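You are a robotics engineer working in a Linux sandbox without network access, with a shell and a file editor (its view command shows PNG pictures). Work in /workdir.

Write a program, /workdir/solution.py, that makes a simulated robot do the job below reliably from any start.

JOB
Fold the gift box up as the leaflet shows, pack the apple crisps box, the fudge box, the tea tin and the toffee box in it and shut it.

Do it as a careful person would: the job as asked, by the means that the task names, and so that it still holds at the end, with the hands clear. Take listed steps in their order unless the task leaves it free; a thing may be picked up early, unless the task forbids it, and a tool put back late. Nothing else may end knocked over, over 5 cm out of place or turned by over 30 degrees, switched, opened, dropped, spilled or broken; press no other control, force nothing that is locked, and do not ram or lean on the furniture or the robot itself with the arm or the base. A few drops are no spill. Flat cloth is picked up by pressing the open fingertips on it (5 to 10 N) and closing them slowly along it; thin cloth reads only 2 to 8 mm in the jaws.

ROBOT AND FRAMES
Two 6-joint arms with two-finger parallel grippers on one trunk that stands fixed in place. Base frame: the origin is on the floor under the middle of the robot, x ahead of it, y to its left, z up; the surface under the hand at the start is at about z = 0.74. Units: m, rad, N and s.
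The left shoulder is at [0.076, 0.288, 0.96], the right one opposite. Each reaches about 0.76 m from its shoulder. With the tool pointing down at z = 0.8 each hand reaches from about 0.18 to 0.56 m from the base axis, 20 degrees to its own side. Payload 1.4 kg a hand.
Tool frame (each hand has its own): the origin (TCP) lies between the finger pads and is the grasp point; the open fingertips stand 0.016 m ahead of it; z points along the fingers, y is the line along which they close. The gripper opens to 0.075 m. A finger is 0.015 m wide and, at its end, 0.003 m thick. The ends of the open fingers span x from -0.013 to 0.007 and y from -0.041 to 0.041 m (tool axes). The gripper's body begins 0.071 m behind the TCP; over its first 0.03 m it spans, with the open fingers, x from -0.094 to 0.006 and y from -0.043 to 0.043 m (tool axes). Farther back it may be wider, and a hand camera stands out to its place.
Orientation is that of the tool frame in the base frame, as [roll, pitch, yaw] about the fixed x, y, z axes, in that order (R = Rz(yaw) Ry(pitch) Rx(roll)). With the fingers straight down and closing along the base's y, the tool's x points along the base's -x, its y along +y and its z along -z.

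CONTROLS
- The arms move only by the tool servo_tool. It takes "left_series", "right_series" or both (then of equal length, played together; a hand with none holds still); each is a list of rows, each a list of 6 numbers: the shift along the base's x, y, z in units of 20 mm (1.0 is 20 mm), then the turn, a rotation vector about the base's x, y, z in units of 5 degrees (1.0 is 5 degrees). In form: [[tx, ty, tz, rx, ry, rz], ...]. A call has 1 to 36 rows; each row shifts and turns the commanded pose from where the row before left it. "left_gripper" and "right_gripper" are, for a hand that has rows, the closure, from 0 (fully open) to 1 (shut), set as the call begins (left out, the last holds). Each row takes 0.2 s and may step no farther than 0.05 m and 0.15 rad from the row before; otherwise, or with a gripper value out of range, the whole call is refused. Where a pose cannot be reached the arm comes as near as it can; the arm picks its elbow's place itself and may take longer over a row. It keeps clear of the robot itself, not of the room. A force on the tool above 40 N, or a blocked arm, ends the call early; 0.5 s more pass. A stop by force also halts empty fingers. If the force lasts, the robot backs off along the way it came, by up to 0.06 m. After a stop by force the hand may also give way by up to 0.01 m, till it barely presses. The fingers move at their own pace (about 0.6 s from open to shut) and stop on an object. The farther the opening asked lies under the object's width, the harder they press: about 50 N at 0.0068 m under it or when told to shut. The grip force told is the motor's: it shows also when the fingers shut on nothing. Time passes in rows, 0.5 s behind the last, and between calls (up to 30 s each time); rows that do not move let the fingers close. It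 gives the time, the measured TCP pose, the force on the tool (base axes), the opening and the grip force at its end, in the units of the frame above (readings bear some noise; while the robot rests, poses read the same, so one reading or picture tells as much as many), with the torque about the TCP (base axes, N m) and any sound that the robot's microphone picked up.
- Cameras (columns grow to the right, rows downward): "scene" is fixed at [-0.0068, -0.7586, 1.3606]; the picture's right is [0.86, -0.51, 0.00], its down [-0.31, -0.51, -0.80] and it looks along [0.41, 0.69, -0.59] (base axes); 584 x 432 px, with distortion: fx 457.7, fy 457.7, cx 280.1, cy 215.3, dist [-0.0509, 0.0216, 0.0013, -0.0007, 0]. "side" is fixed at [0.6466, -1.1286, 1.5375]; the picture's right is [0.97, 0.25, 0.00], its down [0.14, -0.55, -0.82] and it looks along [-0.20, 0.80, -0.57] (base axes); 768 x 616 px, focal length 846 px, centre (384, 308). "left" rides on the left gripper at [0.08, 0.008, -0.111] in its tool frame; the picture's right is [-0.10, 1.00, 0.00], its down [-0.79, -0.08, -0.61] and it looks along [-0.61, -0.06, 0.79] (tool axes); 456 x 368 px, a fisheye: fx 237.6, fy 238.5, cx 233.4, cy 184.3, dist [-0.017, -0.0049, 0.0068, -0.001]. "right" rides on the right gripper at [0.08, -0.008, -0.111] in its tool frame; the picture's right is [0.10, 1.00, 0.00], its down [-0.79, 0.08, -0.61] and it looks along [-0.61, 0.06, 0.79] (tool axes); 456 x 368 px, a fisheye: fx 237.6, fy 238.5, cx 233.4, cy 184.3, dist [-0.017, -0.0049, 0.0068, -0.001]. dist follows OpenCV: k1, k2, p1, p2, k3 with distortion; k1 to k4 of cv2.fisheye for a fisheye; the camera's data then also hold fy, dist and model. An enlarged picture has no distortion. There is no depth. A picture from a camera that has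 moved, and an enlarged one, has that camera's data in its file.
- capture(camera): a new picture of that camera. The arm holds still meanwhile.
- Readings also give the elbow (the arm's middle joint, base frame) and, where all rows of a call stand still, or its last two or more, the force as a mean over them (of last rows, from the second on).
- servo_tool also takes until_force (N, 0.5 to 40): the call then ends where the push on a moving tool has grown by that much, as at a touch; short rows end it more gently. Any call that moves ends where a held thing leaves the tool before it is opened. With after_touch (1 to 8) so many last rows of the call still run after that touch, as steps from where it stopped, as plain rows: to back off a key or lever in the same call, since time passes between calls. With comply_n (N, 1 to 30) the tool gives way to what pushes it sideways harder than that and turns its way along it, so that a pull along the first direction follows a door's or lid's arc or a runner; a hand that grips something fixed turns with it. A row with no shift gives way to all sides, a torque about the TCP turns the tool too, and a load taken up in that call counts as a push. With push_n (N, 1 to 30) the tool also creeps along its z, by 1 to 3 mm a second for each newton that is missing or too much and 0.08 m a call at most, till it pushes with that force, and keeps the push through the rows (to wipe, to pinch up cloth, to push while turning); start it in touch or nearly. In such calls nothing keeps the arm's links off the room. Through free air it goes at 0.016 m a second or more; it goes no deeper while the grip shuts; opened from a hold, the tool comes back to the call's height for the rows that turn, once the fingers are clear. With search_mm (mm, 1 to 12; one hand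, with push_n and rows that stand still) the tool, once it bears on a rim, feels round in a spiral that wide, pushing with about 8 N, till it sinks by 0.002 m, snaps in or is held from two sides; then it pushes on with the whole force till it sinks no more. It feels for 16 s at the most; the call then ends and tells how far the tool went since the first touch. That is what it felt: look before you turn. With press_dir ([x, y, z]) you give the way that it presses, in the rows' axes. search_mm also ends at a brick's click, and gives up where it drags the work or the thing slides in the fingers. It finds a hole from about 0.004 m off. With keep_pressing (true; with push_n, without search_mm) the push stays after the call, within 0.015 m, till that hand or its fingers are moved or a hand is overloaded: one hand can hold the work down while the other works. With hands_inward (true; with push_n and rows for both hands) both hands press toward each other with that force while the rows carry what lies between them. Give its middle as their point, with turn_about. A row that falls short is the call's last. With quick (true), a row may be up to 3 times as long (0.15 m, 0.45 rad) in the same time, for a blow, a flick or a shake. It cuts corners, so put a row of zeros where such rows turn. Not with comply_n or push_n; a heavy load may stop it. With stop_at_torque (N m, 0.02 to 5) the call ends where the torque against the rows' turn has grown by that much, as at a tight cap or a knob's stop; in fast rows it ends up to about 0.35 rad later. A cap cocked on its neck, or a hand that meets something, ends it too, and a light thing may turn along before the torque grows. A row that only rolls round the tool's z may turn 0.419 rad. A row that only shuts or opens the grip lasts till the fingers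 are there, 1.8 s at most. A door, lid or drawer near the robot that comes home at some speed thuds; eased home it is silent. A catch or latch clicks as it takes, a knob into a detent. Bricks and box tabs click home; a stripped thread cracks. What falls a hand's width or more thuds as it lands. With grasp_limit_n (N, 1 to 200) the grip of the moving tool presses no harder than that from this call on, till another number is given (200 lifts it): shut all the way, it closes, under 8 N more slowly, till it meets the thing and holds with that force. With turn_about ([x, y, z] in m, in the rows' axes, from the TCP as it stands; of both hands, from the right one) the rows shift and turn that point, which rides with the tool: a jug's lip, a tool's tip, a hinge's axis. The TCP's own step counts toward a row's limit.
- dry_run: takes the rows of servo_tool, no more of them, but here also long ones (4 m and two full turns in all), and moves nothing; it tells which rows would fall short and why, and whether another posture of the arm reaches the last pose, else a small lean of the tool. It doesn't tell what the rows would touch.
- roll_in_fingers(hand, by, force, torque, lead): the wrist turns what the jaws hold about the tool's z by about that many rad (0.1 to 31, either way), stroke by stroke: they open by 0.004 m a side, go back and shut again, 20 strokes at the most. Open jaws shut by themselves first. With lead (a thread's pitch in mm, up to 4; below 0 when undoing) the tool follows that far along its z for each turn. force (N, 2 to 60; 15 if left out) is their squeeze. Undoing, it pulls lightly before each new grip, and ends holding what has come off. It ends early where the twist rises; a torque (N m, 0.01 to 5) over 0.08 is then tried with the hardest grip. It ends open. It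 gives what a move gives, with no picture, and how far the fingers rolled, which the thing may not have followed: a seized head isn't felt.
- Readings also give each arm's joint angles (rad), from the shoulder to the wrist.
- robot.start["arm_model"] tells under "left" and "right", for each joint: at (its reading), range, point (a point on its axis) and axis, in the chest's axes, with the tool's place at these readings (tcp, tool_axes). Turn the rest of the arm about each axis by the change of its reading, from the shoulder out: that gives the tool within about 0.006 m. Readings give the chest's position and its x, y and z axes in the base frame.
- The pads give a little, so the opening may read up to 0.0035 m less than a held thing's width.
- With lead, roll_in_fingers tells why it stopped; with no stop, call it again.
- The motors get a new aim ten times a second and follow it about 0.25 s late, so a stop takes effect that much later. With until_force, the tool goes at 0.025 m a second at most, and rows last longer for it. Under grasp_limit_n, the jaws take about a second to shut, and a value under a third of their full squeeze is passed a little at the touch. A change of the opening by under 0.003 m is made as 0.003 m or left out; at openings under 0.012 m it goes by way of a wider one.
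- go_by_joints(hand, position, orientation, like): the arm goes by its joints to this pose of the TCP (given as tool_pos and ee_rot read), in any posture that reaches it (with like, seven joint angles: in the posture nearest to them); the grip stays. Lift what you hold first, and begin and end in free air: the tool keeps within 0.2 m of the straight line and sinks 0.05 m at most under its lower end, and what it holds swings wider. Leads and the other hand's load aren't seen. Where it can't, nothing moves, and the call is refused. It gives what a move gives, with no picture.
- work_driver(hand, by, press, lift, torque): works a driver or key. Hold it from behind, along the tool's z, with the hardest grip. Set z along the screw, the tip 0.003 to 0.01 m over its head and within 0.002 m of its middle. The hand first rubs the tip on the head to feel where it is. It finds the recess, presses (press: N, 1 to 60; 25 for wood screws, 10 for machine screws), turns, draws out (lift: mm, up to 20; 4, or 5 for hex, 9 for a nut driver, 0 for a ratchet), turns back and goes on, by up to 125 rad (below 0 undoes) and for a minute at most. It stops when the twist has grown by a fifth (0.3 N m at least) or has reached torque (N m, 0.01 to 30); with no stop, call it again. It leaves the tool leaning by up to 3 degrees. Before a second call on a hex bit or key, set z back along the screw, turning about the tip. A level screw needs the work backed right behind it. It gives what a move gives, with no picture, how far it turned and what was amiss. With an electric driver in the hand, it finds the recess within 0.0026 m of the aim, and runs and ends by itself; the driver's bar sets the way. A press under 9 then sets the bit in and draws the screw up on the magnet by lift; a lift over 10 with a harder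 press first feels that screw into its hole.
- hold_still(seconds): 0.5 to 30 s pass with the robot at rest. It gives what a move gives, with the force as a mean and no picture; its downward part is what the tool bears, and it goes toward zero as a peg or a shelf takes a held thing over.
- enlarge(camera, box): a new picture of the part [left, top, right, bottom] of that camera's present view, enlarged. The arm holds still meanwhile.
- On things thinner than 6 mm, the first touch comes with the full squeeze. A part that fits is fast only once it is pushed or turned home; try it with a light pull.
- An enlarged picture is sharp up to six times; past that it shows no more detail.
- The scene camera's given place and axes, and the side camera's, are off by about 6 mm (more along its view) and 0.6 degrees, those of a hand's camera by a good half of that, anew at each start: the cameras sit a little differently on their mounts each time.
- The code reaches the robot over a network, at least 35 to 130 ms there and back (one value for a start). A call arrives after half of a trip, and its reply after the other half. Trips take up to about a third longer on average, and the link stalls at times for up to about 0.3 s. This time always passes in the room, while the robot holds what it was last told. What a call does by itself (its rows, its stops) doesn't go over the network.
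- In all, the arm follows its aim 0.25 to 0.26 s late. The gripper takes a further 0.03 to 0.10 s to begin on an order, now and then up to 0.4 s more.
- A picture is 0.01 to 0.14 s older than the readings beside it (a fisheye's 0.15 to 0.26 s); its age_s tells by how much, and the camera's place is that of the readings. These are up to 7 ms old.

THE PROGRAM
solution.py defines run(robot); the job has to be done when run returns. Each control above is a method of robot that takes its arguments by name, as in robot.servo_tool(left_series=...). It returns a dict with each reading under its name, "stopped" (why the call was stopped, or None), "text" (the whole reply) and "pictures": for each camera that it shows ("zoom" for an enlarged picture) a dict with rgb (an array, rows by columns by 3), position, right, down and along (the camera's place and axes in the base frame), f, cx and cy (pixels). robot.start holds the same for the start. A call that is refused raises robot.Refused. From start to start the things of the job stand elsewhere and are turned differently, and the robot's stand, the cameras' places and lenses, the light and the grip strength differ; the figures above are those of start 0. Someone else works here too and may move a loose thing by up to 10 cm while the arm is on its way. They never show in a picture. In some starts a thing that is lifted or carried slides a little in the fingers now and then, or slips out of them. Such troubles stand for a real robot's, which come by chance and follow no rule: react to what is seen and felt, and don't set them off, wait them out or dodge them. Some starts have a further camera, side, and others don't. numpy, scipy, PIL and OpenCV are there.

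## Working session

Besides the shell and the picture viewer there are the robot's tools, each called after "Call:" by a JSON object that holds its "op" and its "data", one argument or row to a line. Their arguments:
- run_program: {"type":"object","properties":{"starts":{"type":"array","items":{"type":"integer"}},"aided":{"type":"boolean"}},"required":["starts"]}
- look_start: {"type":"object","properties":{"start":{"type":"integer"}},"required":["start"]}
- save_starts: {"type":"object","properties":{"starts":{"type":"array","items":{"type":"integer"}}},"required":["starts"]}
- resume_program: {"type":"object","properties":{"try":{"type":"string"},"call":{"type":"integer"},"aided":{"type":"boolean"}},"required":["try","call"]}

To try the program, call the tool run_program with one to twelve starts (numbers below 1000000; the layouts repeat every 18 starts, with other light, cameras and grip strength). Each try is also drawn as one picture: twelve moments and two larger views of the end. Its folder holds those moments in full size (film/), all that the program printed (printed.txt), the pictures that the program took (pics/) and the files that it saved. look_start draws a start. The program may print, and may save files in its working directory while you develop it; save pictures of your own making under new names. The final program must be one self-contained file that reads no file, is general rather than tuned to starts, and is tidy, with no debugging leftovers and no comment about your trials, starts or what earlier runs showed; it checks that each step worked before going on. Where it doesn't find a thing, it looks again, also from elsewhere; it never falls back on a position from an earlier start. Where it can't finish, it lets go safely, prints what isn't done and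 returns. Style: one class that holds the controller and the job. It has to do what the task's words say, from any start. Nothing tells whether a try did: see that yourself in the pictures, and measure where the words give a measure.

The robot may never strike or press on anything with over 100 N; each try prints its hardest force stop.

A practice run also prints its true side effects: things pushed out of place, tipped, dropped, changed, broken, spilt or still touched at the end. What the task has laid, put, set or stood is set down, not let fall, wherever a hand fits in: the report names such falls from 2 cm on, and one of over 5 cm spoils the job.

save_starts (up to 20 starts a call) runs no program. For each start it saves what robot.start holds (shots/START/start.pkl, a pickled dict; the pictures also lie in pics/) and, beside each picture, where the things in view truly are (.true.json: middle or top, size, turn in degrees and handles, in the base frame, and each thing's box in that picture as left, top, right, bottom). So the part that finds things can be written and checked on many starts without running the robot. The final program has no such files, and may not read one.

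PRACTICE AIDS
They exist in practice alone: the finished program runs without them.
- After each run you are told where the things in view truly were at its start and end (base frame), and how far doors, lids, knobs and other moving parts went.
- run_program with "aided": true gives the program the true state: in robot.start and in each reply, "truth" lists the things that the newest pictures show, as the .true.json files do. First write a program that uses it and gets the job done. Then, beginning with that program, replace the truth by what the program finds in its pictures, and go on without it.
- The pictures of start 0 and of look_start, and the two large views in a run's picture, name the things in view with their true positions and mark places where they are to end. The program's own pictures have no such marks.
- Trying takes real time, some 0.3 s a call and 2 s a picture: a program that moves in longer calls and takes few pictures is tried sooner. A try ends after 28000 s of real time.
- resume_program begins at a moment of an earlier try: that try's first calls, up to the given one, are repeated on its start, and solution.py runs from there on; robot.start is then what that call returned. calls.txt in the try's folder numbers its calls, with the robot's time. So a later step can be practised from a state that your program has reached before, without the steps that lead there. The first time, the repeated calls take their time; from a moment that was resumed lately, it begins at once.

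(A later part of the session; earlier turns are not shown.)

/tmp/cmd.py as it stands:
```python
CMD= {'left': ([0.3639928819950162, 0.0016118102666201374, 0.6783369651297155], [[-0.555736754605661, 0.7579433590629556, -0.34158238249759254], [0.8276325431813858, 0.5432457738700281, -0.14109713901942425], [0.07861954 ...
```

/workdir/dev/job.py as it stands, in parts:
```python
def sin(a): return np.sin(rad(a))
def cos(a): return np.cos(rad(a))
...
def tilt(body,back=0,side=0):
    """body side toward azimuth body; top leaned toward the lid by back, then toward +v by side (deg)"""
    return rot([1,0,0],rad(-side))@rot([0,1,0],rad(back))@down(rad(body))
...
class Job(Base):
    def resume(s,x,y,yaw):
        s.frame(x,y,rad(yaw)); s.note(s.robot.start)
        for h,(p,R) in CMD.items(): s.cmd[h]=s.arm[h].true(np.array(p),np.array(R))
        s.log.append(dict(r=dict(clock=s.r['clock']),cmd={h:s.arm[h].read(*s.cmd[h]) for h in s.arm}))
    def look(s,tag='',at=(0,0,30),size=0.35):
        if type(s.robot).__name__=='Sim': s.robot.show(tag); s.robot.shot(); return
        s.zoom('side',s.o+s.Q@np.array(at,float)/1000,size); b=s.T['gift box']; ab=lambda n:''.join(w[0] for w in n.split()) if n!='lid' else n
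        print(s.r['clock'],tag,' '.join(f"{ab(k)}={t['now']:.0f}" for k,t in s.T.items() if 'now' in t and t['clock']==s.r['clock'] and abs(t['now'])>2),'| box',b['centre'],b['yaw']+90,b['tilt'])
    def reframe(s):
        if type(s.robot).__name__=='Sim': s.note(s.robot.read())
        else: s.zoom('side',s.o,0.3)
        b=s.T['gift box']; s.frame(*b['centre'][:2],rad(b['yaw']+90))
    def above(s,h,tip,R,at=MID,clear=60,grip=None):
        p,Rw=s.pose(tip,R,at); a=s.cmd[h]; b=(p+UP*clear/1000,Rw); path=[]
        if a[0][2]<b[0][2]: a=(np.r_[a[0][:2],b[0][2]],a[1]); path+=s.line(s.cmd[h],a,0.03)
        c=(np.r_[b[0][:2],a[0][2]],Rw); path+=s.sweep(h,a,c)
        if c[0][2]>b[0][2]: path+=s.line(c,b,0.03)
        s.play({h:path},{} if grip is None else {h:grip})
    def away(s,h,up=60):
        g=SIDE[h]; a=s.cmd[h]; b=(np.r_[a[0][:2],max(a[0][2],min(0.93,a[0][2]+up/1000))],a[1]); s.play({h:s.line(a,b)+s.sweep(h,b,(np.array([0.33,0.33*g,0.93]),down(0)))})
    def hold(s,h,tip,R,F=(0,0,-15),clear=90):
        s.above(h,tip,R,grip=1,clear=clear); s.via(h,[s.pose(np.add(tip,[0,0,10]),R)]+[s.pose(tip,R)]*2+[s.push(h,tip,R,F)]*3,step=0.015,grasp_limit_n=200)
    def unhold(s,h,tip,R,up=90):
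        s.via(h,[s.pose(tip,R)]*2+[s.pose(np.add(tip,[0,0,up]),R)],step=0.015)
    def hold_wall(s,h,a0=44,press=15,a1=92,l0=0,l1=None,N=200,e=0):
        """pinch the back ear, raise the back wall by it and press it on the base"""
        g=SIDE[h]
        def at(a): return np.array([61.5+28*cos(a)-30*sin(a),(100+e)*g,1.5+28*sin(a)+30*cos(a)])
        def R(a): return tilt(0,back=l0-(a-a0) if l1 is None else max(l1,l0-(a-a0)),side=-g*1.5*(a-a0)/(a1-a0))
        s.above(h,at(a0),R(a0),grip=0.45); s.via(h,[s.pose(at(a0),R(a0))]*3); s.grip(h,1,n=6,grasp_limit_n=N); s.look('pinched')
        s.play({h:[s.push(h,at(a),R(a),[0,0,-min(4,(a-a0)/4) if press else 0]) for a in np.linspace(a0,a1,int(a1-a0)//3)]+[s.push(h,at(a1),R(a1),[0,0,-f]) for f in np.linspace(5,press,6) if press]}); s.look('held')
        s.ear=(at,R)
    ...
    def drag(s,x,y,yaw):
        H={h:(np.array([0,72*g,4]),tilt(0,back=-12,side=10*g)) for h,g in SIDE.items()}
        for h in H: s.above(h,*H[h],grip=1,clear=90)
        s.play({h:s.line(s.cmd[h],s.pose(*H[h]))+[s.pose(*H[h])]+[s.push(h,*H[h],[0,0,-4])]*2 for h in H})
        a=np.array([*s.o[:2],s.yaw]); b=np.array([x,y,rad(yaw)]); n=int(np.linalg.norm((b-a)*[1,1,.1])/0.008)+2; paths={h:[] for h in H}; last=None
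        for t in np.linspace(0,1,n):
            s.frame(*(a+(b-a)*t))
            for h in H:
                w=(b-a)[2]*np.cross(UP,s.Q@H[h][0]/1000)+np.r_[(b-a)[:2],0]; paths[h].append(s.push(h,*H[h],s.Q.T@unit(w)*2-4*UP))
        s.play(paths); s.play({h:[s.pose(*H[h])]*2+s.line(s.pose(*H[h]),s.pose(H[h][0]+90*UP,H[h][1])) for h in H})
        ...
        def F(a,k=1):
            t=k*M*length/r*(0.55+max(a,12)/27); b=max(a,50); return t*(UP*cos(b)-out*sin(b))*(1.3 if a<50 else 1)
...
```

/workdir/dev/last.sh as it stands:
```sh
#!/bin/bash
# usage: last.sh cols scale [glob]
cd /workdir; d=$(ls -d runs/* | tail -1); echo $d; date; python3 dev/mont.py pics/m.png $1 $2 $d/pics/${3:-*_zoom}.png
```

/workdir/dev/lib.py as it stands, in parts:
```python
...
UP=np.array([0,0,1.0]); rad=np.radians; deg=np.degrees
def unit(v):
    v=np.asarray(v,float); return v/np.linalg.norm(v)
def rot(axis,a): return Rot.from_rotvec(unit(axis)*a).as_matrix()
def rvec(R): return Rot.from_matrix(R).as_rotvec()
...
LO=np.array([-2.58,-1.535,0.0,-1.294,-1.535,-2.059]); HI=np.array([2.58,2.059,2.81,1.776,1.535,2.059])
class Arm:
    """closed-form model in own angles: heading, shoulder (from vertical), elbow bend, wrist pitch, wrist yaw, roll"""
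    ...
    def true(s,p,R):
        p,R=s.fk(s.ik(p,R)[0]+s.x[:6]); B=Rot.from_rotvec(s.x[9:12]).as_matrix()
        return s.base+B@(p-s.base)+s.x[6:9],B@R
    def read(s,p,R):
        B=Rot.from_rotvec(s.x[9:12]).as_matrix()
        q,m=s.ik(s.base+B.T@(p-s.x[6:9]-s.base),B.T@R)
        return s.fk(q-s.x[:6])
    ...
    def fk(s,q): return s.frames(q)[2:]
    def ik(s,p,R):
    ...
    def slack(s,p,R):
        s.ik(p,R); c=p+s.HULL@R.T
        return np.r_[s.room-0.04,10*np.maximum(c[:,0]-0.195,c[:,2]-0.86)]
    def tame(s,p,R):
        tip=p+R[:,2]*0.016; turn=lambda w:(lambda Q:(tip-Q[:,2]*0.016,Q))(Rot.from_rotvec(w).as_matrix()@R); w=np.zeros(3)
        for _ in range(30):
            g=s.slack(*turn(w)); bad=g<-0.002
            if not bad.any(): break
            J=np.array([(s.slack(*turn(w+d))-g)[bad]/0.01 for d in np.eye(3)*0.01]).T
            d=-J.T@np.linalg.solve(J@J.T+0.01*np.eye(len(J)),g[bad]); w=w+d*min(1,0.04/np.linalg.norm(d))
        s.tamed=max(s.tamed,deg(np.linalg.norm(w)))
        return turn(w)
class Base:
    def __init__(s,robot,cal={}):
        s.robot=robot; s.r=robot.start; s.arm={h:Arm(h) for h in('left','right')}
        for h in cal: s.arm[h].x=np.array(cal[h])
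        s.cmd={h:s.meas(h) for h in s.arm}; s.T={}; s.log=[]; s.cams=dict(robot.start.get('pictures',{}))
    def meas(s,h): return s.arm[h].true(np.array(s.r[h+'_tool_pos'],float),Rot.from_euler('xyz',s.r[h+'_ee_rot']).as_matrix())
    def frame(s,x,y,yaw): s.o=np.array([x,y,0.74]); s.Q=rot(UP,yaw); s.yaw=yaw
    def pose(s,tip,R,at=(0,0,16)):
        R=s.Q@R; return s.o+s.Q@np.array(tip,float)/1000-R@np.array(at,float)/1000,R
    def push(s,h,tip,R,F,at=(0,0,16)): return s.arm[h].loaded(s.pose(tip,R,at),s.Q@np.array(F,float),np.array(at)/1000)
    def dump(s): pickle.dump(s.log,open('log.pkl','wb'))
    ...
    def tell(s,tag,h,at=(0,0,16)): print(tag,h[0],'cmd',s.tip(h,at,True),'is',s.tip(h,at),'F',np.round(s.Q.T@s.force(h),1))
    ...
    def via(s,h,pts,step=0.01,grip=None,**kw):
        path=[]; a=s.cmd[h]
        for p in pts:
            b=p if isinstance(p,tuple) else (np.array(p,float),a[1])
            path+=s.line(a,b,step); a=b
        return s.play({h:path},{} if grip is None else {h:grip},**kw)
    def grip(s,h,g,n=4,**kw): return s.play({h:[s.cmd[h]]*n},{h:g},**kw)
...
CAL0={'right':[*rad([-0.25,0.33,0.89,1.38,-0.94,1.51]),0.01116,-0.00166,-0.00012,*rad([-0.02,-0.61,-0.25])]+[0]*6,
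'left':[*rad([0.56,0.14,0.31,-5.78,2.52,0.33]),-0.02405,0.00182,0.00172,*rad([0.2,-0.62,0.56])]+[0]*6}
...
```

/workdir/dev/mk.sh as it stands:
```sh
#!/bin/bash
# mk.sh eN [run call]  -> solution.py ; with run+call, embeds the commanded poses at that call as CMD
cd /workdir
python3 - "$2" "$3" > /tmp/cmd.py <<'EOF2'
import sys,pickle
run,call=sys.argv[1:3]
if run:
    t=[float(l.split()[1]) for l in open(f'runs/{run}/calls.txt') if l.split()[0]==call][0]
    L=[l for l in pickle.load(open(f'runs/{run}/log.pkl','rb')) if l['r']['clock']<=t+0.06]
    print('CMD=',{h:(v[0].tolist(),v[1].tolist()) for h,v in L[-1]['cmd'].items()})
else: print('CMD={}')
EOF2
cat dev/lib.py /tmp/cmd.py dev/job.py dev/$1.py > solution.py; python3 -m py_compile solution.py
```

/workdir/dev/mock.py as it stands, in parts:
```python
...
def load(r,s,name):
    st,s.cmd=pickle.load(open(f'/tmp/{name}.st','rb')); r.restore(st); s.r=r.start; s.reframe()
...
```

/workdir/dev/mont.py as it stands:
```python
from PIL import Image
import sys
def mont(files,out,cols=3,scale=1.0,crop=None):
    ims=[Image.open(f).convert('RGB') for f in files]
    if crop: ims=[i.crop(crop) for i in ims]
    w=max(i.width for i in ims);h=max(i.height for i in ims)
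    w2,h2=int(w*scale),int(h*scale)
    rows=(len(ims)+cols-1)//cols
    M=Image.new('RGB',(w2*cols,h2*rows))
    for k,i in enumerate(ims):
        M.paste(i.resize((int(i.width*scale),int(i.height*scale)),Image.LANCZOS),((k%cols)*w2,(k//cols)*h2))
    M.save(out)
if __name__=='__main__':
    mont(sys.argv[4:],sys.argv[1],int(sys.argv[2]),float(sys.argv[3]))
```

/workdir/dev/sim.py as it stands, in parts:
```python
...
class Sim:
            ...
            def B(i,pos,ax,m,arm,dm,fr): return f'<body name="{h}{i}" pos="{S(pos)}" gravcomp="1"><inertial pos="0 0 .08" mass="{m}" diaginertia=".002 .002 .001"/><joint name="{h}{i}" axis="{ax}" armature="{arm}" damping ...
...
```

View /workdir/pics/m.png

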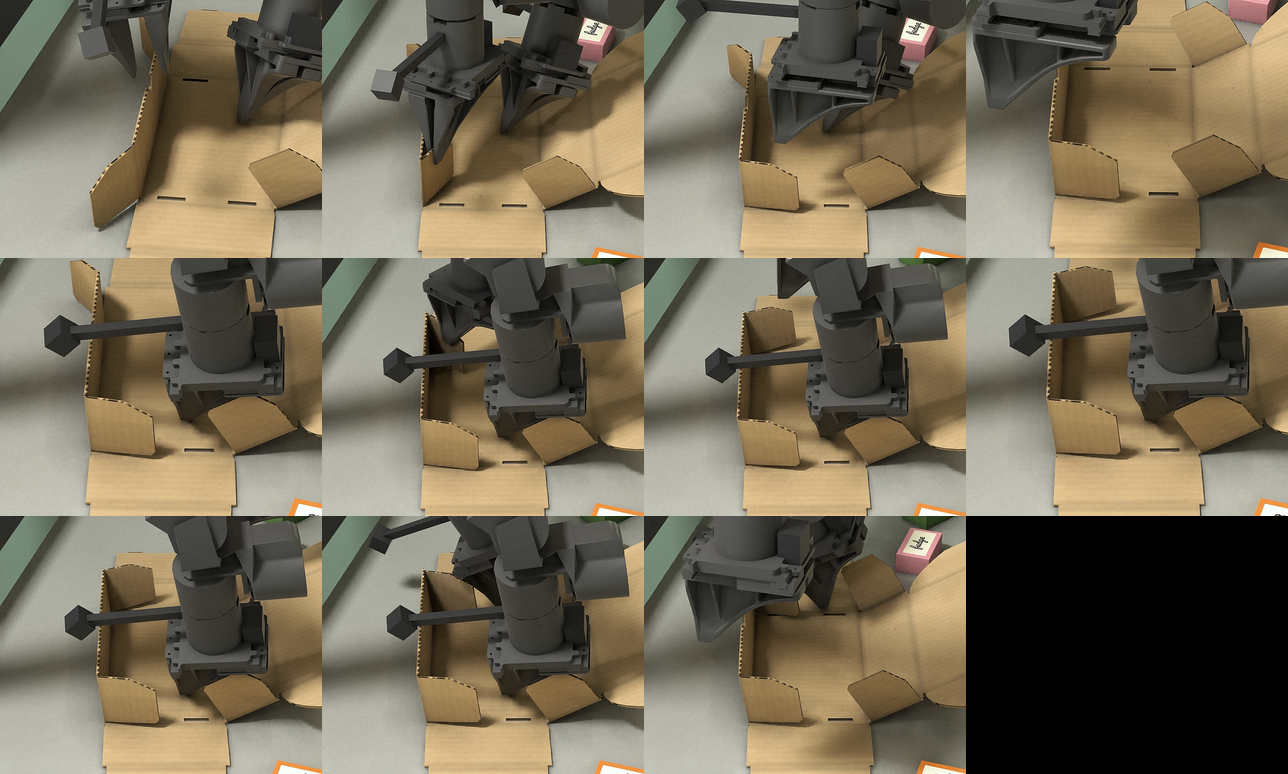

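```bash
cd /workdir
cat dev/lay.py | head -30; python3 dev/lay.py | head -30; ls shots/3/pics; python3 -c "
import json;d=json.load(open('shots/3/pics/000_scene.true.json'));print(str(d)[:600])"
```

```text
import json,glob,numpy as np
L=[]
for k in range(18):
    T={}
    for f in sorted(glob.glob(f'/workdir/shots/{k}/pics/*.true.json')):
        for t in json.load(open(f))['things']: T[t['name']]=t
    b=T['gift box']; L.append(((*b['centre'][:2],(b['yaw']+90+180)%360-180),[(*T[n]['centre'][:2],T[n]['yaw']) for n in('apple crisps box','fudge box','tea tin','toffee box')]))
if __name__=='__main__':
    import cv2; from cal0 import OUT,toworld
    ims=[]
    for k,(b,it) in enumerate(L):
        im=np.full((230,270,3),255,np.uint8); px=lambda p:np.int32(np.c_[135-p[:,1]*190,205-p[:,0]*220*190/220])
        cv2.polylines(im,[px(np.array([[0,-.43],[.168,-.43],[.168,.43],[0,.43]]))],0,(0,0,0))
        cv2.fillPoly(im,[px(toworld(OUT,b,np.radians(b[2]),0))],(120,170,210)); cv2.polylines(im,[px(toworld(OUT,(.4,0),0,0))],1,(0,0,255))
        cv2.polylines(im,[px(toworld(np.array([[.32,-.21],[.32,.21],[.5,.21],[.5,-.21]]),b,np.radians(b[2]),0))],1,(128,128,128))
        for p,c in zip(it,[(0,128,0),(180,130,250),(200,80,0),(0,140,255)]): cv2.fillPoly(im,[px(toworld(np.array([[1,1],[1,-1],[-1,-1],[-1,1]])*[.034,.022],p,np.radians(p[2]),0))],c)
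        for y in(.3,-.3): cv2.ellipse(im,tuple(px(np.array([[.06,y]]))[0].tolist()),(int(.53*190),)*2,0,180,360,(200,200,200))
        cv2.putText(im,f'{k}: {b[0]:.2f} {b[1]:.2f} {b[2]:.0f}',(3,225),0,.45,(0,0,0)); ims.append(im)
    cv2.imwrite('/workdir/pics/m.png',np.vstack([np.hstack(ims[i:i+6]) for i in(0,6,12)]))
000_left.json
000_left.png
000_left.true.json
000_right.json
000_right.png
000_right.true.json
000_scene.json
000_scene.png
000_scene.true.json
000_side.json
000_side.png
000_side.true.json
{'time_s': 0.0, 'things': [{'name': 'gift box', 'centre': [0.404, -0.202, 0.741], 'size': [0.206, 0.123, 0.003], 'yaw': -60.0, 'tilt': 0, 'foot_top_z': [0.74, 0.743], 'box': [277, 226, 342, 303]}, {'name': 'apple crisps box', 'centre': [0.638, 0.273, 0.755], 'size': [0.07, 0.044, 0.03], 'yaw': -42.0, 'tilt': 0, 'foot_top_z': [0.74, 0.77], 'box': [59, 319, 88, 349]}, {'name': 'gift box inside', 'top': [0.408, -0.2, 0.743], 'size': [0.162, 0.096], 'yaw': -60.0}, {'name': 'fudge box', 'centre': [0.512, 0.107, 0.753], 'size': [0.068, 0.042, 0.026], 'yaw': 18.0, 'tilt': 0, 'foot_top_z': [0.74, 0.76
```

```bash
cd /workdir && python3 dev/mont.py pics/m.png 4 0.56 $(for i in 1 2 3 4 5 6 7 8 9 10 11 12 13 14 15 16; do echo shots/$i/pics/000_scene.png; done)
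```

```text
(no output)
```

View /workdir/pics/m.png

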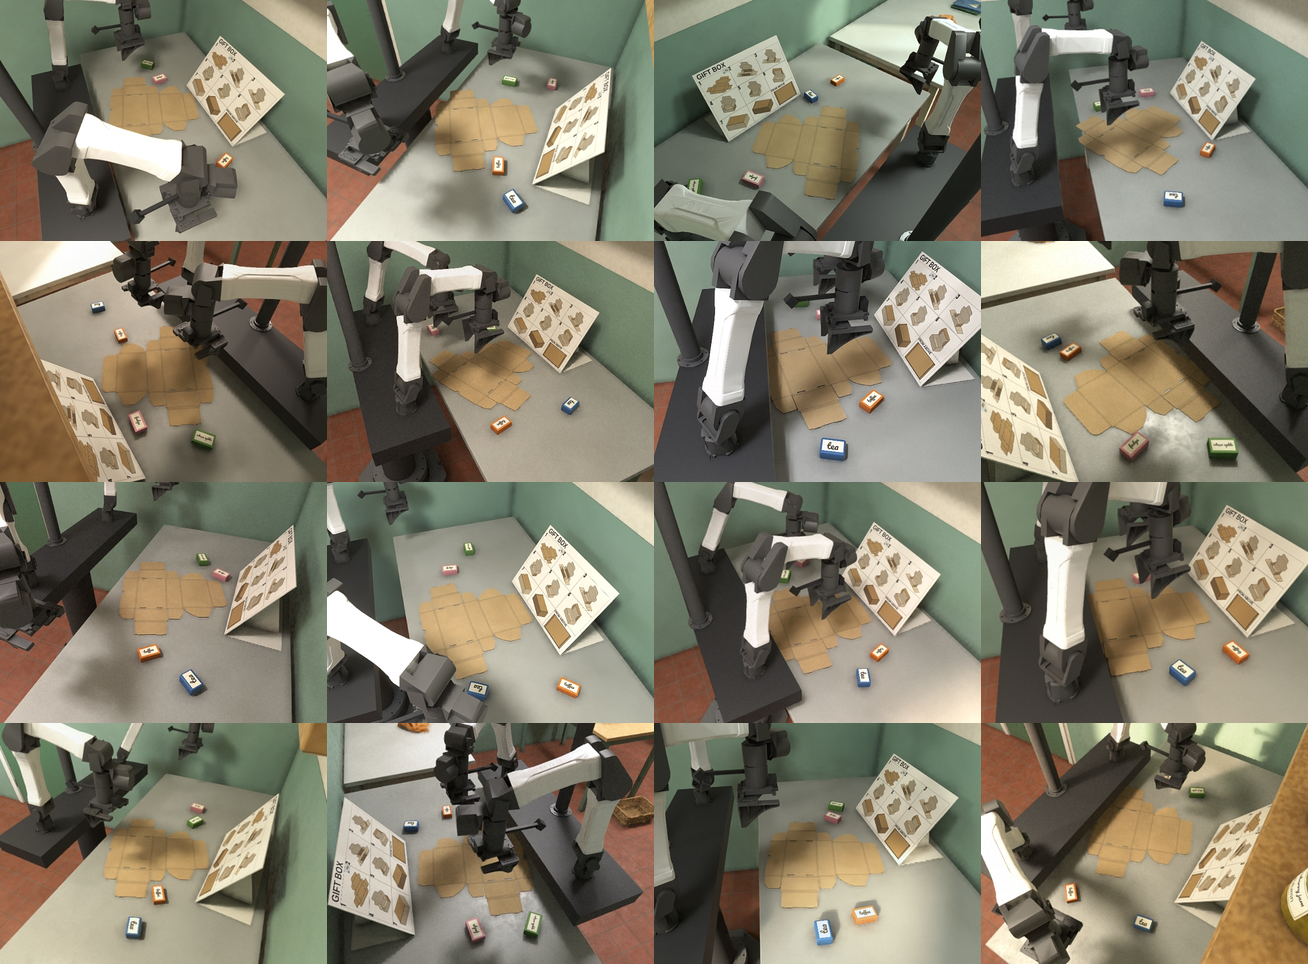

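```bash
cd /workdir/dev && python3 lay.py
```

```text
(no output)
```

View /workdir/pics/m.png

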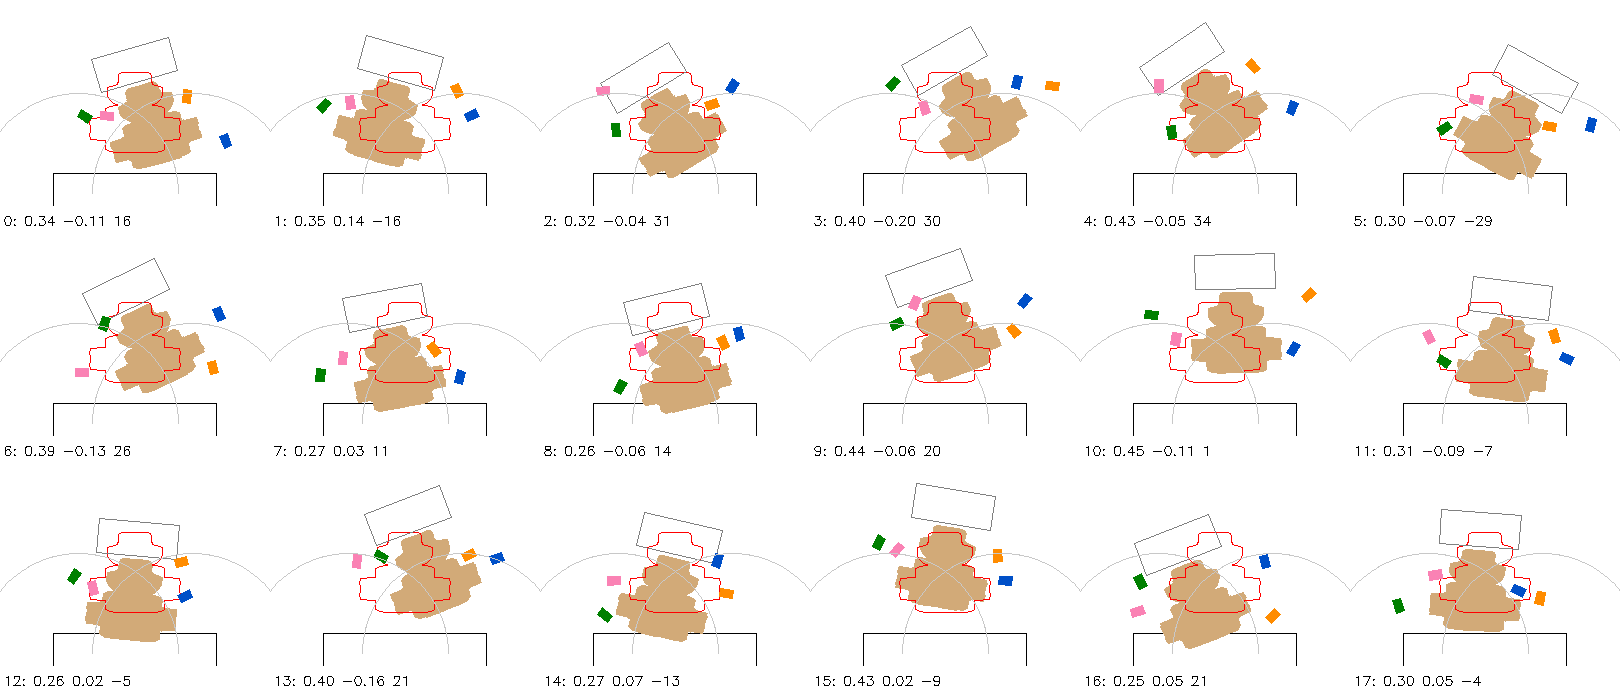

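```bash
cd /workdir
python3 - <<'EOF'
s=open('/workdir/dev/lib.py').read()
s=s.replace("""        s.ik(p,R); c=p+s.HULL@R.T
        return np.r_[s.room-0.04,10*np.maximum(c[:,0]-0.195,c[:,2]-0.86)]""","""        B=Rot.from_rotvec(s.x[9:12]).as_matrix(); q=s.ik(s.base+B.T@(p-s.x[6:9]-s.base),B.T@R)[0]-s.x[:6]; far=s.room[-1]
        p,R=s.fk(q); c=p+s.HULL@R.T
        return np.r_[q-LO-0.04,HI-q-0.04,far-0.04,10*np.maximum(c[:,0]-0.195,c[:,2]-0.86)]""")
open('/workdir/dev/lib.py','w').write(s)
EOF
cat > /tmp/t.py <<'EOF'
exec(open('/workdir/dev/mock.py').read())
A=Arm('left')
for z in(0.75,0.79,0.86):
  for lean in(-30,-15,0,10,20,30):
    ok=[]
    for d in np.arange(.2,.75,.005):
        R=tilt(0,back=lean); p=np.array([.06+d,.3,z])-R[:,2]*.016; q,m=A.ik(p,R)
        if m>0.14: ok.append(d)
    print(z,lean,np.round(ok[:1]+ok[-1:],3),end=' | ')
  print()
EOF
python3 /tmp/t.py
```

```text
0.75 -30 [0.23 0.61] | 0.75 -15 [0.2  0.54] | 0.75 0 [0.2   0.475] | 0.75 10 [0.2  0.43] | 0.75 20 [0.2  0.38] | 0.75 30 [0.2  0.32] | 
0.79 -30 [0.21  0.605] | 0.79 -15 [0.2   0.535] | 0.79 0 [0.2  0.47] | 0.79 10 [0.2   0.425] | 0.79 20 [0.2  0.36] | 0.79 30 [0.2 0.3] | 
0.86 -30 [0.2  0.59] | 0.86 -15 [0.2   0.515] | 0.86 0 [0.2  0.45] | 0.86 10 [0.2  0.38] | 0.86 20 [0.2   0.305] | 0.86 30 [0.2   0.235] | 
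```

```bash
cd /workdir && sed -i 's/H={h:(np.array(\[0,72\*g,4\]),tilt(0,back=-12,side=10\*g))/H={h:(np.array([0,60*g,4]),tilt(0,back=-14,side=10*g))/' dev/job.py && cat > dev/e24.py <<'EOF'
def run(robot,cal=CAL0):
    s=Job(robot,cal); s.resume(.389,-.102,15); s.away('left')
    s.unhold('right',[5,-55,4],tilt(0,back=-8,side=-22)); s.drag(.372,-.02,-2); s.away('left'); s.reframe(); s.look('dragged'); s.dump()
    H=([0,-50,4],tilt(0,back=-14,side=-16)); s.hold('right',*H); s.reframe(); s.dump()
    s.hold_wall('left',29,15,92,8,N=30,e=4); s.tell('held','left'); s.unhold('right',*H); s.away('right'); s.look('held'); s.reframe(); s.dump()
EOF
bash dev/mk.sh e24 030_start0 152
```

```text
(no output)
```

Call:
{"op": "resume_program", "data": {
  "try": "030_start0",
  "call": 152,
  "aided": true
}}

```text
start 0: the program ran to its end; ended at 315 s after 24 calls; force stops 0; side effects: gift box left back ear is still touched; picture: runs/031_start0/film.png
truly, at the start (base frame, m): gift box middle [0.342, -0.112, 0.741], turned -74.0 degrees; apple crisps box middle [0.467, 0.264, 0.755], turned 56.0 degrees; gift box inside top [0.346, -0.111, 0.743], turned -74.0 degrees; fudge box middle [0.469, 0.147, 0.753], turned 85.0 degrees; tea tin middle [0.338, -0.477, 0.756], turned -158.0 degrees; toffee box middle [0.572, -0.274, 0.752], turned 176.0 degrees; gift box left wall top middle [0.296, 0.052, 0.741], turned to 0.0 degrees (shut 90.0, open 0.0); gift box left inner wall middle [0.287, 0.085, 0.741], turned to 0.0 degrees (shut 90.0, open 0.0); gift box left outer wall middle [0.306, 0.018, 0.741], turned to 0.0 degrees (shut 90.0, open 0.0); gift box left back ear middle [0.396, 0.036, 0.741], turned to 0.0 degrees (shut 90.0,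 open 0.0); gift box left front ear middle [0.219, -0.014, 0.741], turned to -0.0 degrees (shut 90.0, open 0.0); gift box right front ear middle [0.287, -0.259, 0.741], turned to -0.0 degrees (shut 90.0, open 0.0); gift box right outer wall middle [0.378, -0.242, 0.741], turned to 0.0 degrees (shut 90.0, open 0.0); gift box left lid wing middle [0.489, 0.049, 0.741], turned to 0.0 degrees (shut 90.0, open 0.0); gift box right wall top middle [0.387, -0.275, 0.741], turned to 0.0 degrees (shut 90.0, open 0.0); gift box back wall middle [0.431, -0.087, 0.741], turned to -0.0 degrees (shut 90.0, open 0.0)
truly, at the end (base frame, m): gift box middle [0.376, -0.042, 0.742], turned -85.0 degrees; apple crisps box middle [0.467, 0.264, 0.755], turned 56.0 degrees; gift box inside top [0.38, -0.041, 0.743], turned -85.0 degrees; fudge box middle [0.469, 0.147, 0.753], turned 85.0 degrees; tea tin middle [0.338, -0.477, 0.756], turned -158.0 degrees; toffee box middle [0.572, -0.274, 0.752], turned 176.0 degrees; gift box left back ear middle [0.417, 0.06, 0.781], turned to 94.1 degrees (shut 90.0, open 0.0); gift box left outer wall middle [0.364, 0.093, 0.742], turned to 0.0 degrees (shut 90.0, open 0.0); gift box left front ear middle [0.327, 0.064, 0.774], turned to 70.1 degrees (shut 90.0, open 0.0); gift box left wall top middle [0.361, 0.128, 0.742], turned to 0.0 degrees (shut 90.0, open 0.0); gift box back wall middle [0.451, -0.035, 0.77], turned to 63.5 degrees (shut 90.0, open 0.0); gift box left lid wing middle [0.483, 0.084, 0.852], turned to 0.0 degrees (shut 90.0, open 0.0); gift box left inner wall middle [0.358, 0.162, 0.742], turned to -0.0 degrees (shut 90.0, open 0.0); gift box front wall middle [0.311, -0.047, 0.773], turned to 83.9 degrees (shut 90.0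, open 0.0); gift box lid middle [0.493, -0.031, 0.851], turned to -1.3 degrees (shut 90.0, open 0.0); gift box right back ear middle [0.435, -0.14, 0.781], turned to 83.6 degrees (shut 90.0, open 0.0)
truly, parts that move: gift box left wall top turns from 90 (shut) to 0 (open) degrees: 0 at the start, 0 to 0 on the way, 0 at the end; gift box left inner wall turns from 90 (shut) to 0 (open) degrees: 0 at the start, 0 to 0 on the way, -0 at the end; gift box left outer wall turns from 90 (shut) to 0 (open) degrees: 0 at the start, 0 to 0.1 on the way, 0 at the end; gift box left back ear turns from 90 (shut) to 0 (open) degrees: 0 at the start, 0 to 94.1 on the way, 94.1 at the end; gift box left front ear turns from 90 (shut) to 0 (open) degrees: -0 at the start, -33.7 to 133.2 on the way, 70.1 at the end; gift box right front ear turns from 90 (shut) to 0 (open) degrees: -0 at the start, -33.7 to 150.3 on the way, 78.7 at the end; gift box right outer wall turns from 90 (shut) to 0 (open) degrees: 0 at the start, 0 to 0.3 on the way, 0.1 at the end; gift box left lid wing turns from 90 (shut) to 0 (open) degrees: 0 at the start, 0 to 0 on the way, 0 at the end
288.5 dragged lfe=70 rbe=84 rfe=79 bw=29 fw=84 lbe=77 | box [0.382, -0.045, 0.742] 8.0 0
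tamed left 293.3 41
302.2 pinched lfe=70 rbe=84 rfe=79 bw=28 fw=84 lbe=87 | box [0.382, -0.044, 0.742] 8.0 0
tamed left 302.2 16
308.8 held lfe=70 rbe=84 rfe=79 bw=63 fw=84 lbe=92 | box [0.381, -0.044, 0.741] 9.0 0
held l cmd [-20.5 147.6 -28.9] is [ 38.6 106.7  28.7] F [-4.1  3.  18.8]
314.4 held lfe=70 rbe=84 bw=64 fw=84 lbe=94 | box [0.376, -0.042, 0.742] 5.0 0
```

```bash
cd /workdir && bash dev/last.sh 4 0.42; tail -3 runs/031_start0/calls.txt | cut -c1-100
```

```text
runs/031_start0
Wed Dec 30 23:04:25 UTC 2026
174 314.4 s servo_tool
175 314.5 s enlarge
176 314.6 s enlarge
```

View /workdir/pics/m.png

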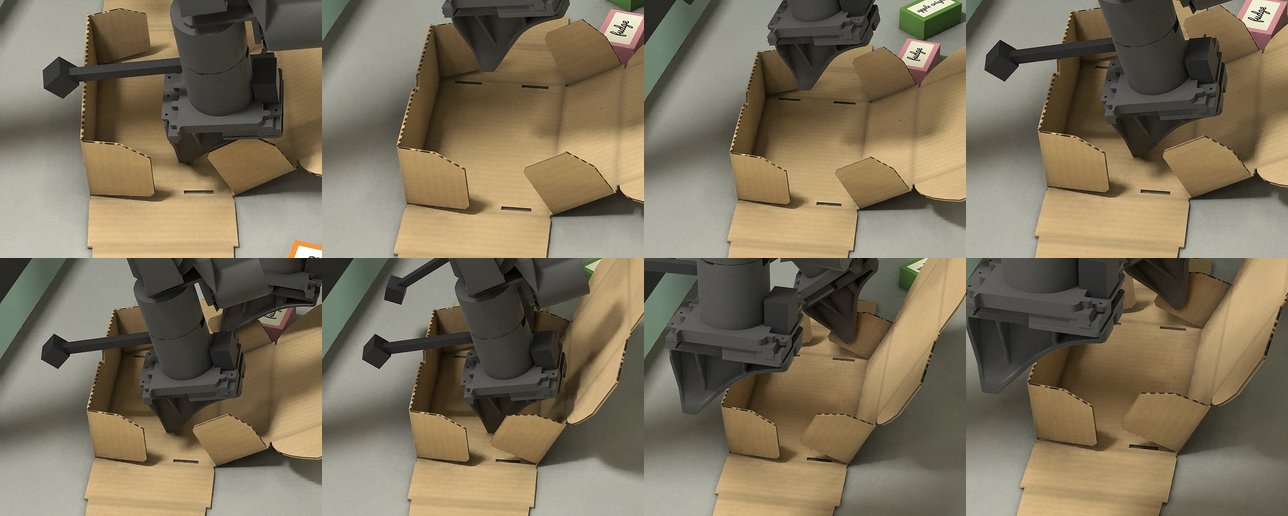

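```bash
cd /workdir && cat > /tmp/t.py <<'EOF'
exec(open('/workdir/dev/mock.py').read())
A=Arm('left'); A.x=np.array(CAL0['left'])
for b in(8,0,-8,-16):
  for dz in(0,.06):
    R=rot(UP,rad(8))@tilt(0,back=b); p=np.array([.439,.069,.74+.041+dz])-R[:,2]*.016
    A.tamed=0; p2,R2=A.tame(p,R); print(b,dz,np.round(deg(A.ik(p,R)[0])),np.round(A.slack(p,R)[:13],2),round(A.tamed),np.round(deg(rvec(R2@R.T))))
EOF
python3 /tmp/t.py
```

```text
8 0 [-26.  65.  35.  87.   4. -34.] [ 2.08  2.87  0.11  3.09  1.54  1.44  3.    0.65  2.62 -0.1   1.45  2.6  -0.02] 1 [-0. -1. -0.]
8 0.06 [-26.  63.  25.  99.   4. -34.] [ 2.08  2.83 -0.05  3.29  1.54  1.44  3.    0.69  2.78 -0.3   1.45  2.6  -0.14] 34 [ -3.  -8. -33.]
0 0 [-28.  55.  51.  73.  -0. -36.] [2.05 2.59 0.63 2.73 1.46 1.4  3.03 0.93 2.1  0.26 1.53 2.63 0.25] 0 [0. 0. 0.]
0 0.06 [-28.  52.  44.  84.  -0. -36.] [2.05 2.55 0.46 2.94 1.46 1.41 3.03 0.96 2.27 0.05 1.53 2.63 0.12] 0 [0. 0. 0.]
-8 0 [-30.  48.  64.  61.  -5. -38.] [2.02 2.43 0.91 2.5  1.38 1.38 3.06 1.08 1.82 0.49 1.61 2.66 0.53] 0 [0. 0. 0.]
-8 0.06 [-30.  44.  57.  72.  -5. -38.] [2.02 2.37 0.78 2.69 1.38 1.38 3.06 1.14 1.95 0.3  1.61 2.66 0.39] 0 [0. 0. 0.]
-16 0 [-32.  42.  75.  51. -10. -39.] [1.99 2.32 1.12 2.29 1.29 1.36 3.09 1.2  1.61 0.7  1.7  2.68 0.82] 0 [0. 0. 0.]
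-16 0.06 [-32.  37.  69.  62. -10. -39.] [1.99 2.24 1.01 2.48 1.29 1.36 3.09 1.28 1.72 0.51 1.7  2.68 0.67] 0 [0. 0. 0.]
```

```bash
cd /workdir && cat > /tmp/t.py <<'EOF'
exec(open('/workdir/dev/mock.py').read())
L=pickle.load(open('/workdir/runs/031_start0/log.pkl','rb')); A=Arm('left'); A.x=np.array(CAL0['left']); Q=rot(UP,rad(8)); o=np.array([.382,-.044,.74])
for l in L:
    r=l['r']
    if r['clock']<295: continue
    for p,R in(A.true(np.array(r['left_tool_pos']),Rot.from_euler('xyz',r['left_ee_rot']).as_matrix()),A.true(*l['cmd']['left'])):
        print(r['clock'],np.round(Q.T@(p+R[:,2]*.016-o)*1000),np.round(deg(rvec(Q.T@R@tilt(0).T))),end=' | ')
    print(r['left_opening'],r['left_grip_force'],np.round(Q.T@r['left_wrist_force'],1),np.round(Q.T@r['left_torque'],2))
EOF
python3 /tmp/t.py; python3 dev/mont.py pics/m.png 2 0.8 $(ls runs/031_start0/pics/*zoom.png | tail -4 | head -3)
```

```text
296.6 [ 71. 107. 103.] [ -2.   1. -34.] | 296.6 [ 71. 103. 101.] [ -2.   0. -33.] | 0.0408 0.1 [ 6.2 -5.3  0.2] [ 0.02  0.04 -0.06]
299.0 [ 73. 107.  42.] [ 0.  7. -1.] | 299.0 [ 71. 103.  41.] [-0.  7. -0.] | 0.0408 0.1 [ 3.  -2.1 -0.3] [-0.01  0.03  0.  ]
302.2 [71. 99. 40.] [-2.  7. -1.] | 302.2 [ 71. 103.  41.] [-0.  7. -0.] | 0.0024 30.8 [-9.3  5.4 -0.7] [-0.09  0.07  0.02]
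308.8 [ 38. 106.  29.] [  4. -39.  -1.] | 308.8 [-21. 147. -29.] [ 11. -25.  -9.] | 0.0032 31.3 [-4.1  3.  18.8] [-0.93 -0.44  0.59]
311.7 [ 39. 105.  28.] [  4. -39.  -2.] | 311.7 [-21. 147. -29.] [ 11. -25.  -9.] | 0.0028 28.6 [-3.3  2.2 17.6] [-0.7  -0.42  0.41]
314.4 [ 39. 105.  28.] [  4. -39.  -2.] | 314.4 [-21. 147. -29.] [ 11. -25.  -9.] | 0.0028 28.0 [-2.8  1.9 18.9] [-0.76 -0.43  0.41]
```

View /workdir/pics/m.png

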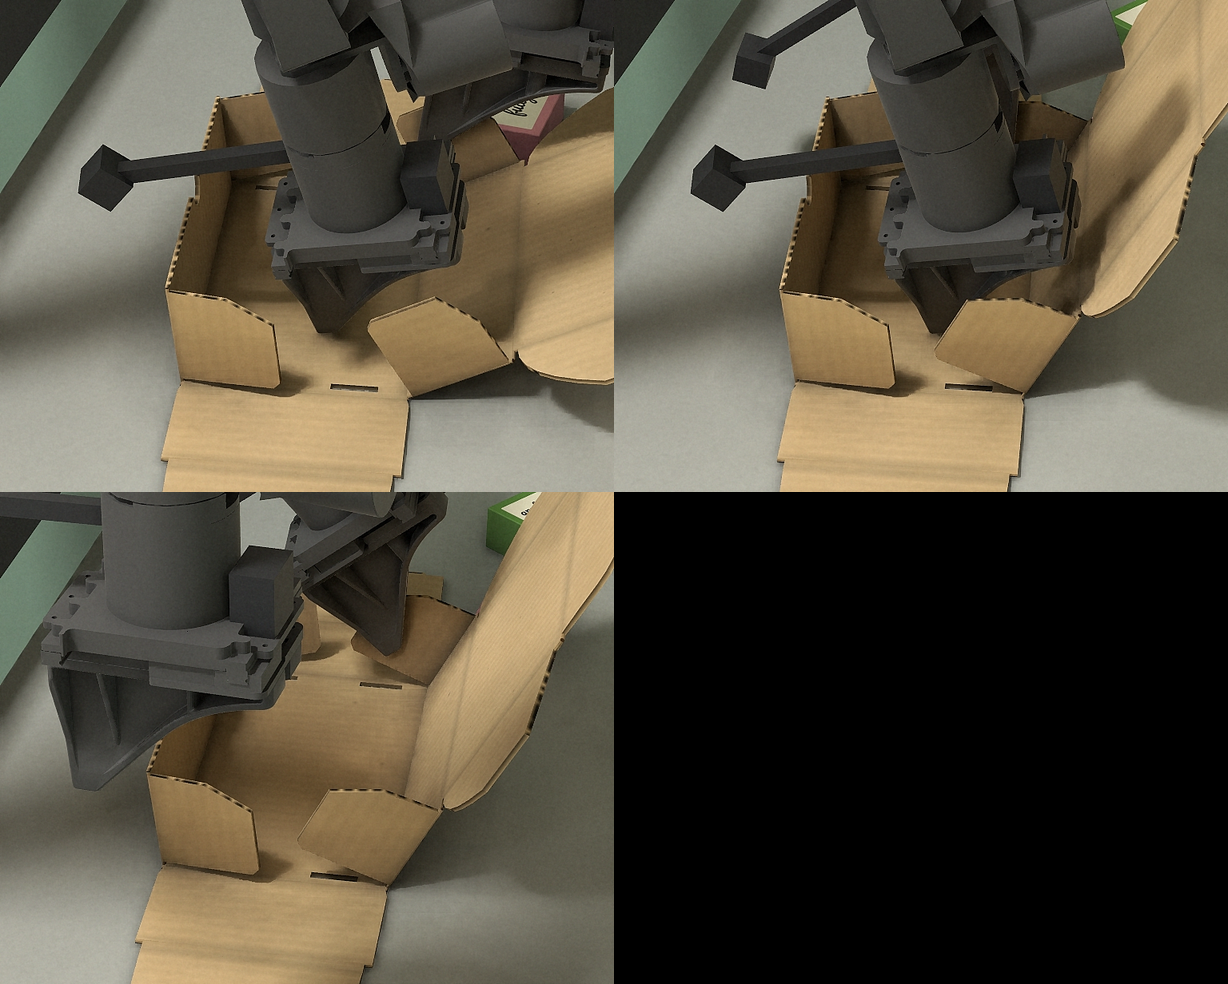

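```bash
cd /workdir
python3 - <<'EOF'
s=open('/workdir/dev/lib.py').read()
i=s.index("    def tame(s,p,R):"); j=s.index("class Base:")
s=s[:i]+'''    def tame(s,p,R):
        tip=p+R[:,2]*0.016; R0=R
        for _ in range(90):
            g=s.slack(tip-R[:,2]*0.016,R); side=unit(np.cross(UP,tip-s.base))
            if min(g[2],g[9],g[12])<0: w=-side
            elif min(g[5],g[11])<0: w=R[:,2]*(1 if g[5]<0 else -1)
            elif g[13:].min()<0: w=np.array([0,1,0])
            elif min(g[3],g[8])<0: w=side
            else: break
            R=rot(w,0.012)@R
        s.tamed=max(s.tamed,deg(np.linalg.norm(rvec(R@R0.T))))
        return tip-R[:,2]*0.016,R
'''+s[j:]
open('/workdir/dev/lib.py','w').write(s)
EOF
cat >> dev/job.py <<'EOF'
    def stand_wall(s,h,a0=33,ear=80,l0=0,l1=-36,N=12,press=15,M=0.26):
        """pinch the back ear lightly so that it pivots in the fingers, bring the back wall upright by it and press it on the base"""
        g=SIDE[h]; r,e=31,40; P=lambda a,d=0:np.array([61.5+r*cos(a)-e*sin(a),(100+d)*g,1.5+r*sin(a)+e*cos(a)]); d0=e*cos(ear)
        R=lambda a:tilt(0,back=np.interp(a,[a0,85],[l0,l1]),side=g*np.interp(a,[a0,92],[4,0])); F=lambda a:M/np.hypot(r,e)*1000*np.array([-sin(a+52),0,cos(a+52)])
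        s.above(h,P(a0,d0),R(a0),grip=0.45,clear=45); s.via(h,[s.pose(P(a0,d0),R(a0))]*2+[s.pose(P(a0,d0/2),R(a0))],step=0.015); s.grip(h,1,n=6,grasp_limit_n=N); s.look('pinched')
        for A in(np.arange(a0+3,65,3),np.arange(66,96,3)): s.via(h,[s.push(h,P(a,2),R(a),F(a)*min(1,0.5+(a-a0)/20)) for a in A]); s.tell('up',h); s.look('up')
        s.via(h,[s.push(h,P(93),R(93),F(93)-3*UP)]*3); s.tell('up',h); s.look('down')
        s.grip(h,1,n=3,grasp_limit_n=200); s.via(h,[s.push(h,P(92),R(92),[0,0,-f]) for f in np.linspace(8,press,4)]); s.tell('held',h); s.look('held')
EOF
cat > dev/e25.py <<'EOF'
def run(robot,cal=CAL0):
    s=Job(robot,cal); s.resume(.382,-.044,8); H=([0,-50,4],tilt(0,back=-14,side=-16))
    s.stand_wall('left',29,77); s.unhold('right',*H); s.away('right'); s.look('held'); s.reframe(); s.dump()
EOF
grep -n "" runs/031_start0/calls.txt | sed -n 160,168p
```

```text
160:160 288.5 s servo_tool
161:161 288.6 s capture
162:162 288.7 s enlarge
163:163 288.7 s enlarge
164:164 289.9 s servo_tool
165:165 293.3 s servo_tool
166:166 293.4 s enlarge
167:167 296.6 s servo_tool
168:168 299.0 s servo_tool
```

```bash
cd /workdir && bash dev/mk.sh e25 031_start0 166
```

```text
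(no output)
```

Call:
{"op": "resume_program", "data": {
  "try": "031_start0",
  "call": 166,
  "aided": true
}}

```text
start 0: the program ran to its end; ended at 319 s after 18 calls; force stops 0; side effects: gift box left back ear is still touched; picture: runs/032_start0/film.png
truly, at the start (base frame, m): gift box middle [0.342, -0.112, 0.741], turned -74.0 degrees; apple crisps box middle [0.467, 0.264, 0.755], turned 56.0 degrees; gift box inside top [0.346, -0.111, 0.743], turned -74.0 degrees; fudge box middle [0.469, 0.147, 0.753], turned 85.0 degrees; tea tin middle [0.338, -0.477, 0.756], turned -158.0 degrees; toffee box middle [0.572, -0.274, 0.752], turned 176.0 degrees; gift box left wall top middle [0.296, 0.052, 0.741], turned to 0.0 degrees (shut 90.0, open 0.0); gift box left inner wall middle [0.287, 0.085, 0.741], turned to 0.0 degrees (shut 90.0, open 0.0); gift box left outer wall middle [0.306, 0.018, 0.741], turned to 0.0 degrees (shut 90.0, open 0.0); gift box left back ear middle [0.396, 0.036, 0.741], turned to 0.0 degrees (shut 90.0, open 0.0); gift box left front ear middle [0.219, -0.014, 0.741], turned to -0.0 degrees (shut 90.0, open 0.0); gift box right front ear middle [0.287, -0.259, 0.741], turned to -0.0 degrees (shut 90.0, open 0.0); gift box right outer wall middle [0.378, -0.242, 0.741], turned to 0.0 degrees (shut 90.0, open 0.0); gift box left lid wing middle [0.489, 0.049, 0.741], turned to 0.0 degrees (shut 90.0, open 0.0); gift box right wall top middle [0.387, -0.275, 0.741], turned to 0.0 degrees (shut 90.0, open 0.0); gift box back wall middle [0.431, -0.087, 0.741], turned to -0.0 degrees (shut 90.0, open 0.0)
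truly, at the end (base frame, m): gift box middle [0.378, -0.045, 0.742], turned -80.0 degrees; apple crisps box middle [0.467, 0.264, 0.755], turned 56.0 degrees; gift box inside top [0.382, -0.044, 0.743], turned -80.0 degrees; fudge box middle [0.469, 0.147, 0.753], turned 85.0 degrees; tea tin middle [0.338, -0.477, 0.756], turned -158.0 degrees; toffee box middle [0.572, -0.274, 0.752], turned 176.0 degrees; gift box left back ear middle [0.41, 0.063, 0.781], turned to 89.5 degrees (shut 90.0, open 0.0); gift box left outer wall middle [0.354, 0.088, 0.742], turned to 0.0 degrees (shut 90.0, open 0.0); gift box left front ear middle [0.32, 0.055, 0.774], turned to 70.1 degrees (shut 90.0, open 0.0); gift box left wall top middle [0.348, 0.122, 0.742], turned to 0.0 degrees (shut 90.0, open 0.0); gift box left lid wing middle [0.474, 0.09, 0.852], turned to 0.0 degrees (shut 90.0, open 0.0); gift box back wall middle [0.453, -0.031, 0.77], turned to 63.3 degrees (shut 90.0, open 0.0); gift box left inner wall middle [0.342, 0.156, 0.742], turned to -0.0 degrees (shut 90.0, open 0.0); gift box front wall middle [0.315, -0.057, 0.773], turned to 83.9 degrees (shut 90.0, open 0.0); gift box lid middle [0.494, -0.024, 0.851], turned to -0.7 degrees (shut 90.0, open 0.0); gift box right back ear middle [0.447, -0.137, 0.781], turned to 83.6 degrees (shut 90.0, open 0.0)
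truly, parts that move: gift box left wall top turns from 90 (shut) to 0 (open) degrees: 0 at the start, 0 to 0 on the way, 0 at the end; gift box left inner wall turns from 90 (shut) to 0 (open) degrees: 0 at the start, 0 to 0 on the way, -0 at the end; gift box left outer wall turns from 90 (shut) to 0 (open) degrees: 0 at the start, 0 to 0.1 on the way, 0 at the end; gift box left back ear turns from 90 (shut) to 0 (open) degrees: 0 at the start, 0 to 89.5 on the way, 89.5 at the end; gift box left front ear turns from 90 (shut) to 0 (open) degrees: -0 at the start, -0 to 70.4 on the way, 70.1 at the end; gift box right front ear turns from 90 (shut) to 0 (open) degrees: -0 at the start, -0 to 78.9 on the way, 78.7 at the end; gift box right outer wall turns from 90 (shut) to 0 (open) degrees: 0 at the start, 0 to 0.2 on the way, 0 at the end; gift box left lid wing turns from 90 (shut) to 0 (open) degrees: 0 at the start, 0 to 0 on the way, 0 at the end
302.0 pinched rfe=79 rbe=84 fw=84 bw=28 lfe=70 lbe=85 | box [0.383, -0.044, 0.741] 9.0 0
up l cmd [  1.7 115.1  32.5] is [ 41.  106.6  48. ] F [ 5.4 -2.   3.3]
305.4 up rfe=79 rbe=84 fw=84 bw=49 lfe=70 lbe=86 | box [0.379, -0.045, 0.741] 11.0 0
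up l cmd [-10.6 118.1   8.9] is [ 28.5 103.9  42.3] F [0.8 2.2 8.3]
308.1 up rfe=79 rbe=84 fw=84 bw=66 lfe=70 lbe=88 | box [0.379, -0.045, 0.741] 11.0 0
up l cmd [-20.4 124.5   0.4] is [ 28.4 104.5  42.4] F [-0.2  3.1 12.4]
309.6 down rfe=79 rbe=84 fw=84 bw=66 lfe=70 lbe=89 | box [0.379, -0.045, 0.741] 11.0 0
held l cmd [-28.5 140.9 -13.2] is [ 31.  106.9  42.9] F [-4.   2.4 19.1]
313.0 held rfe=79 rbe=84 fw=84 bw=63 lfe=70 lbe=89 | box [0.379, -0.045, 0.741] 11.0 0
318.7 held rbe=84 fw=84 bw=63 lfe=70 lbe=90 | box [0.378, -0.045, 0.742] 10.0 0
```

```bash
cd /workdir && bash dev/last.sh 4 0.42; tail -2 runs/032_start0/calls.txt | cut -c1-100
```

```text
runs/032_start0
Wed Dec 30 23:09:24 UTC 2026
183 318.8 s enlarge
184 318.9 s enlarge
```

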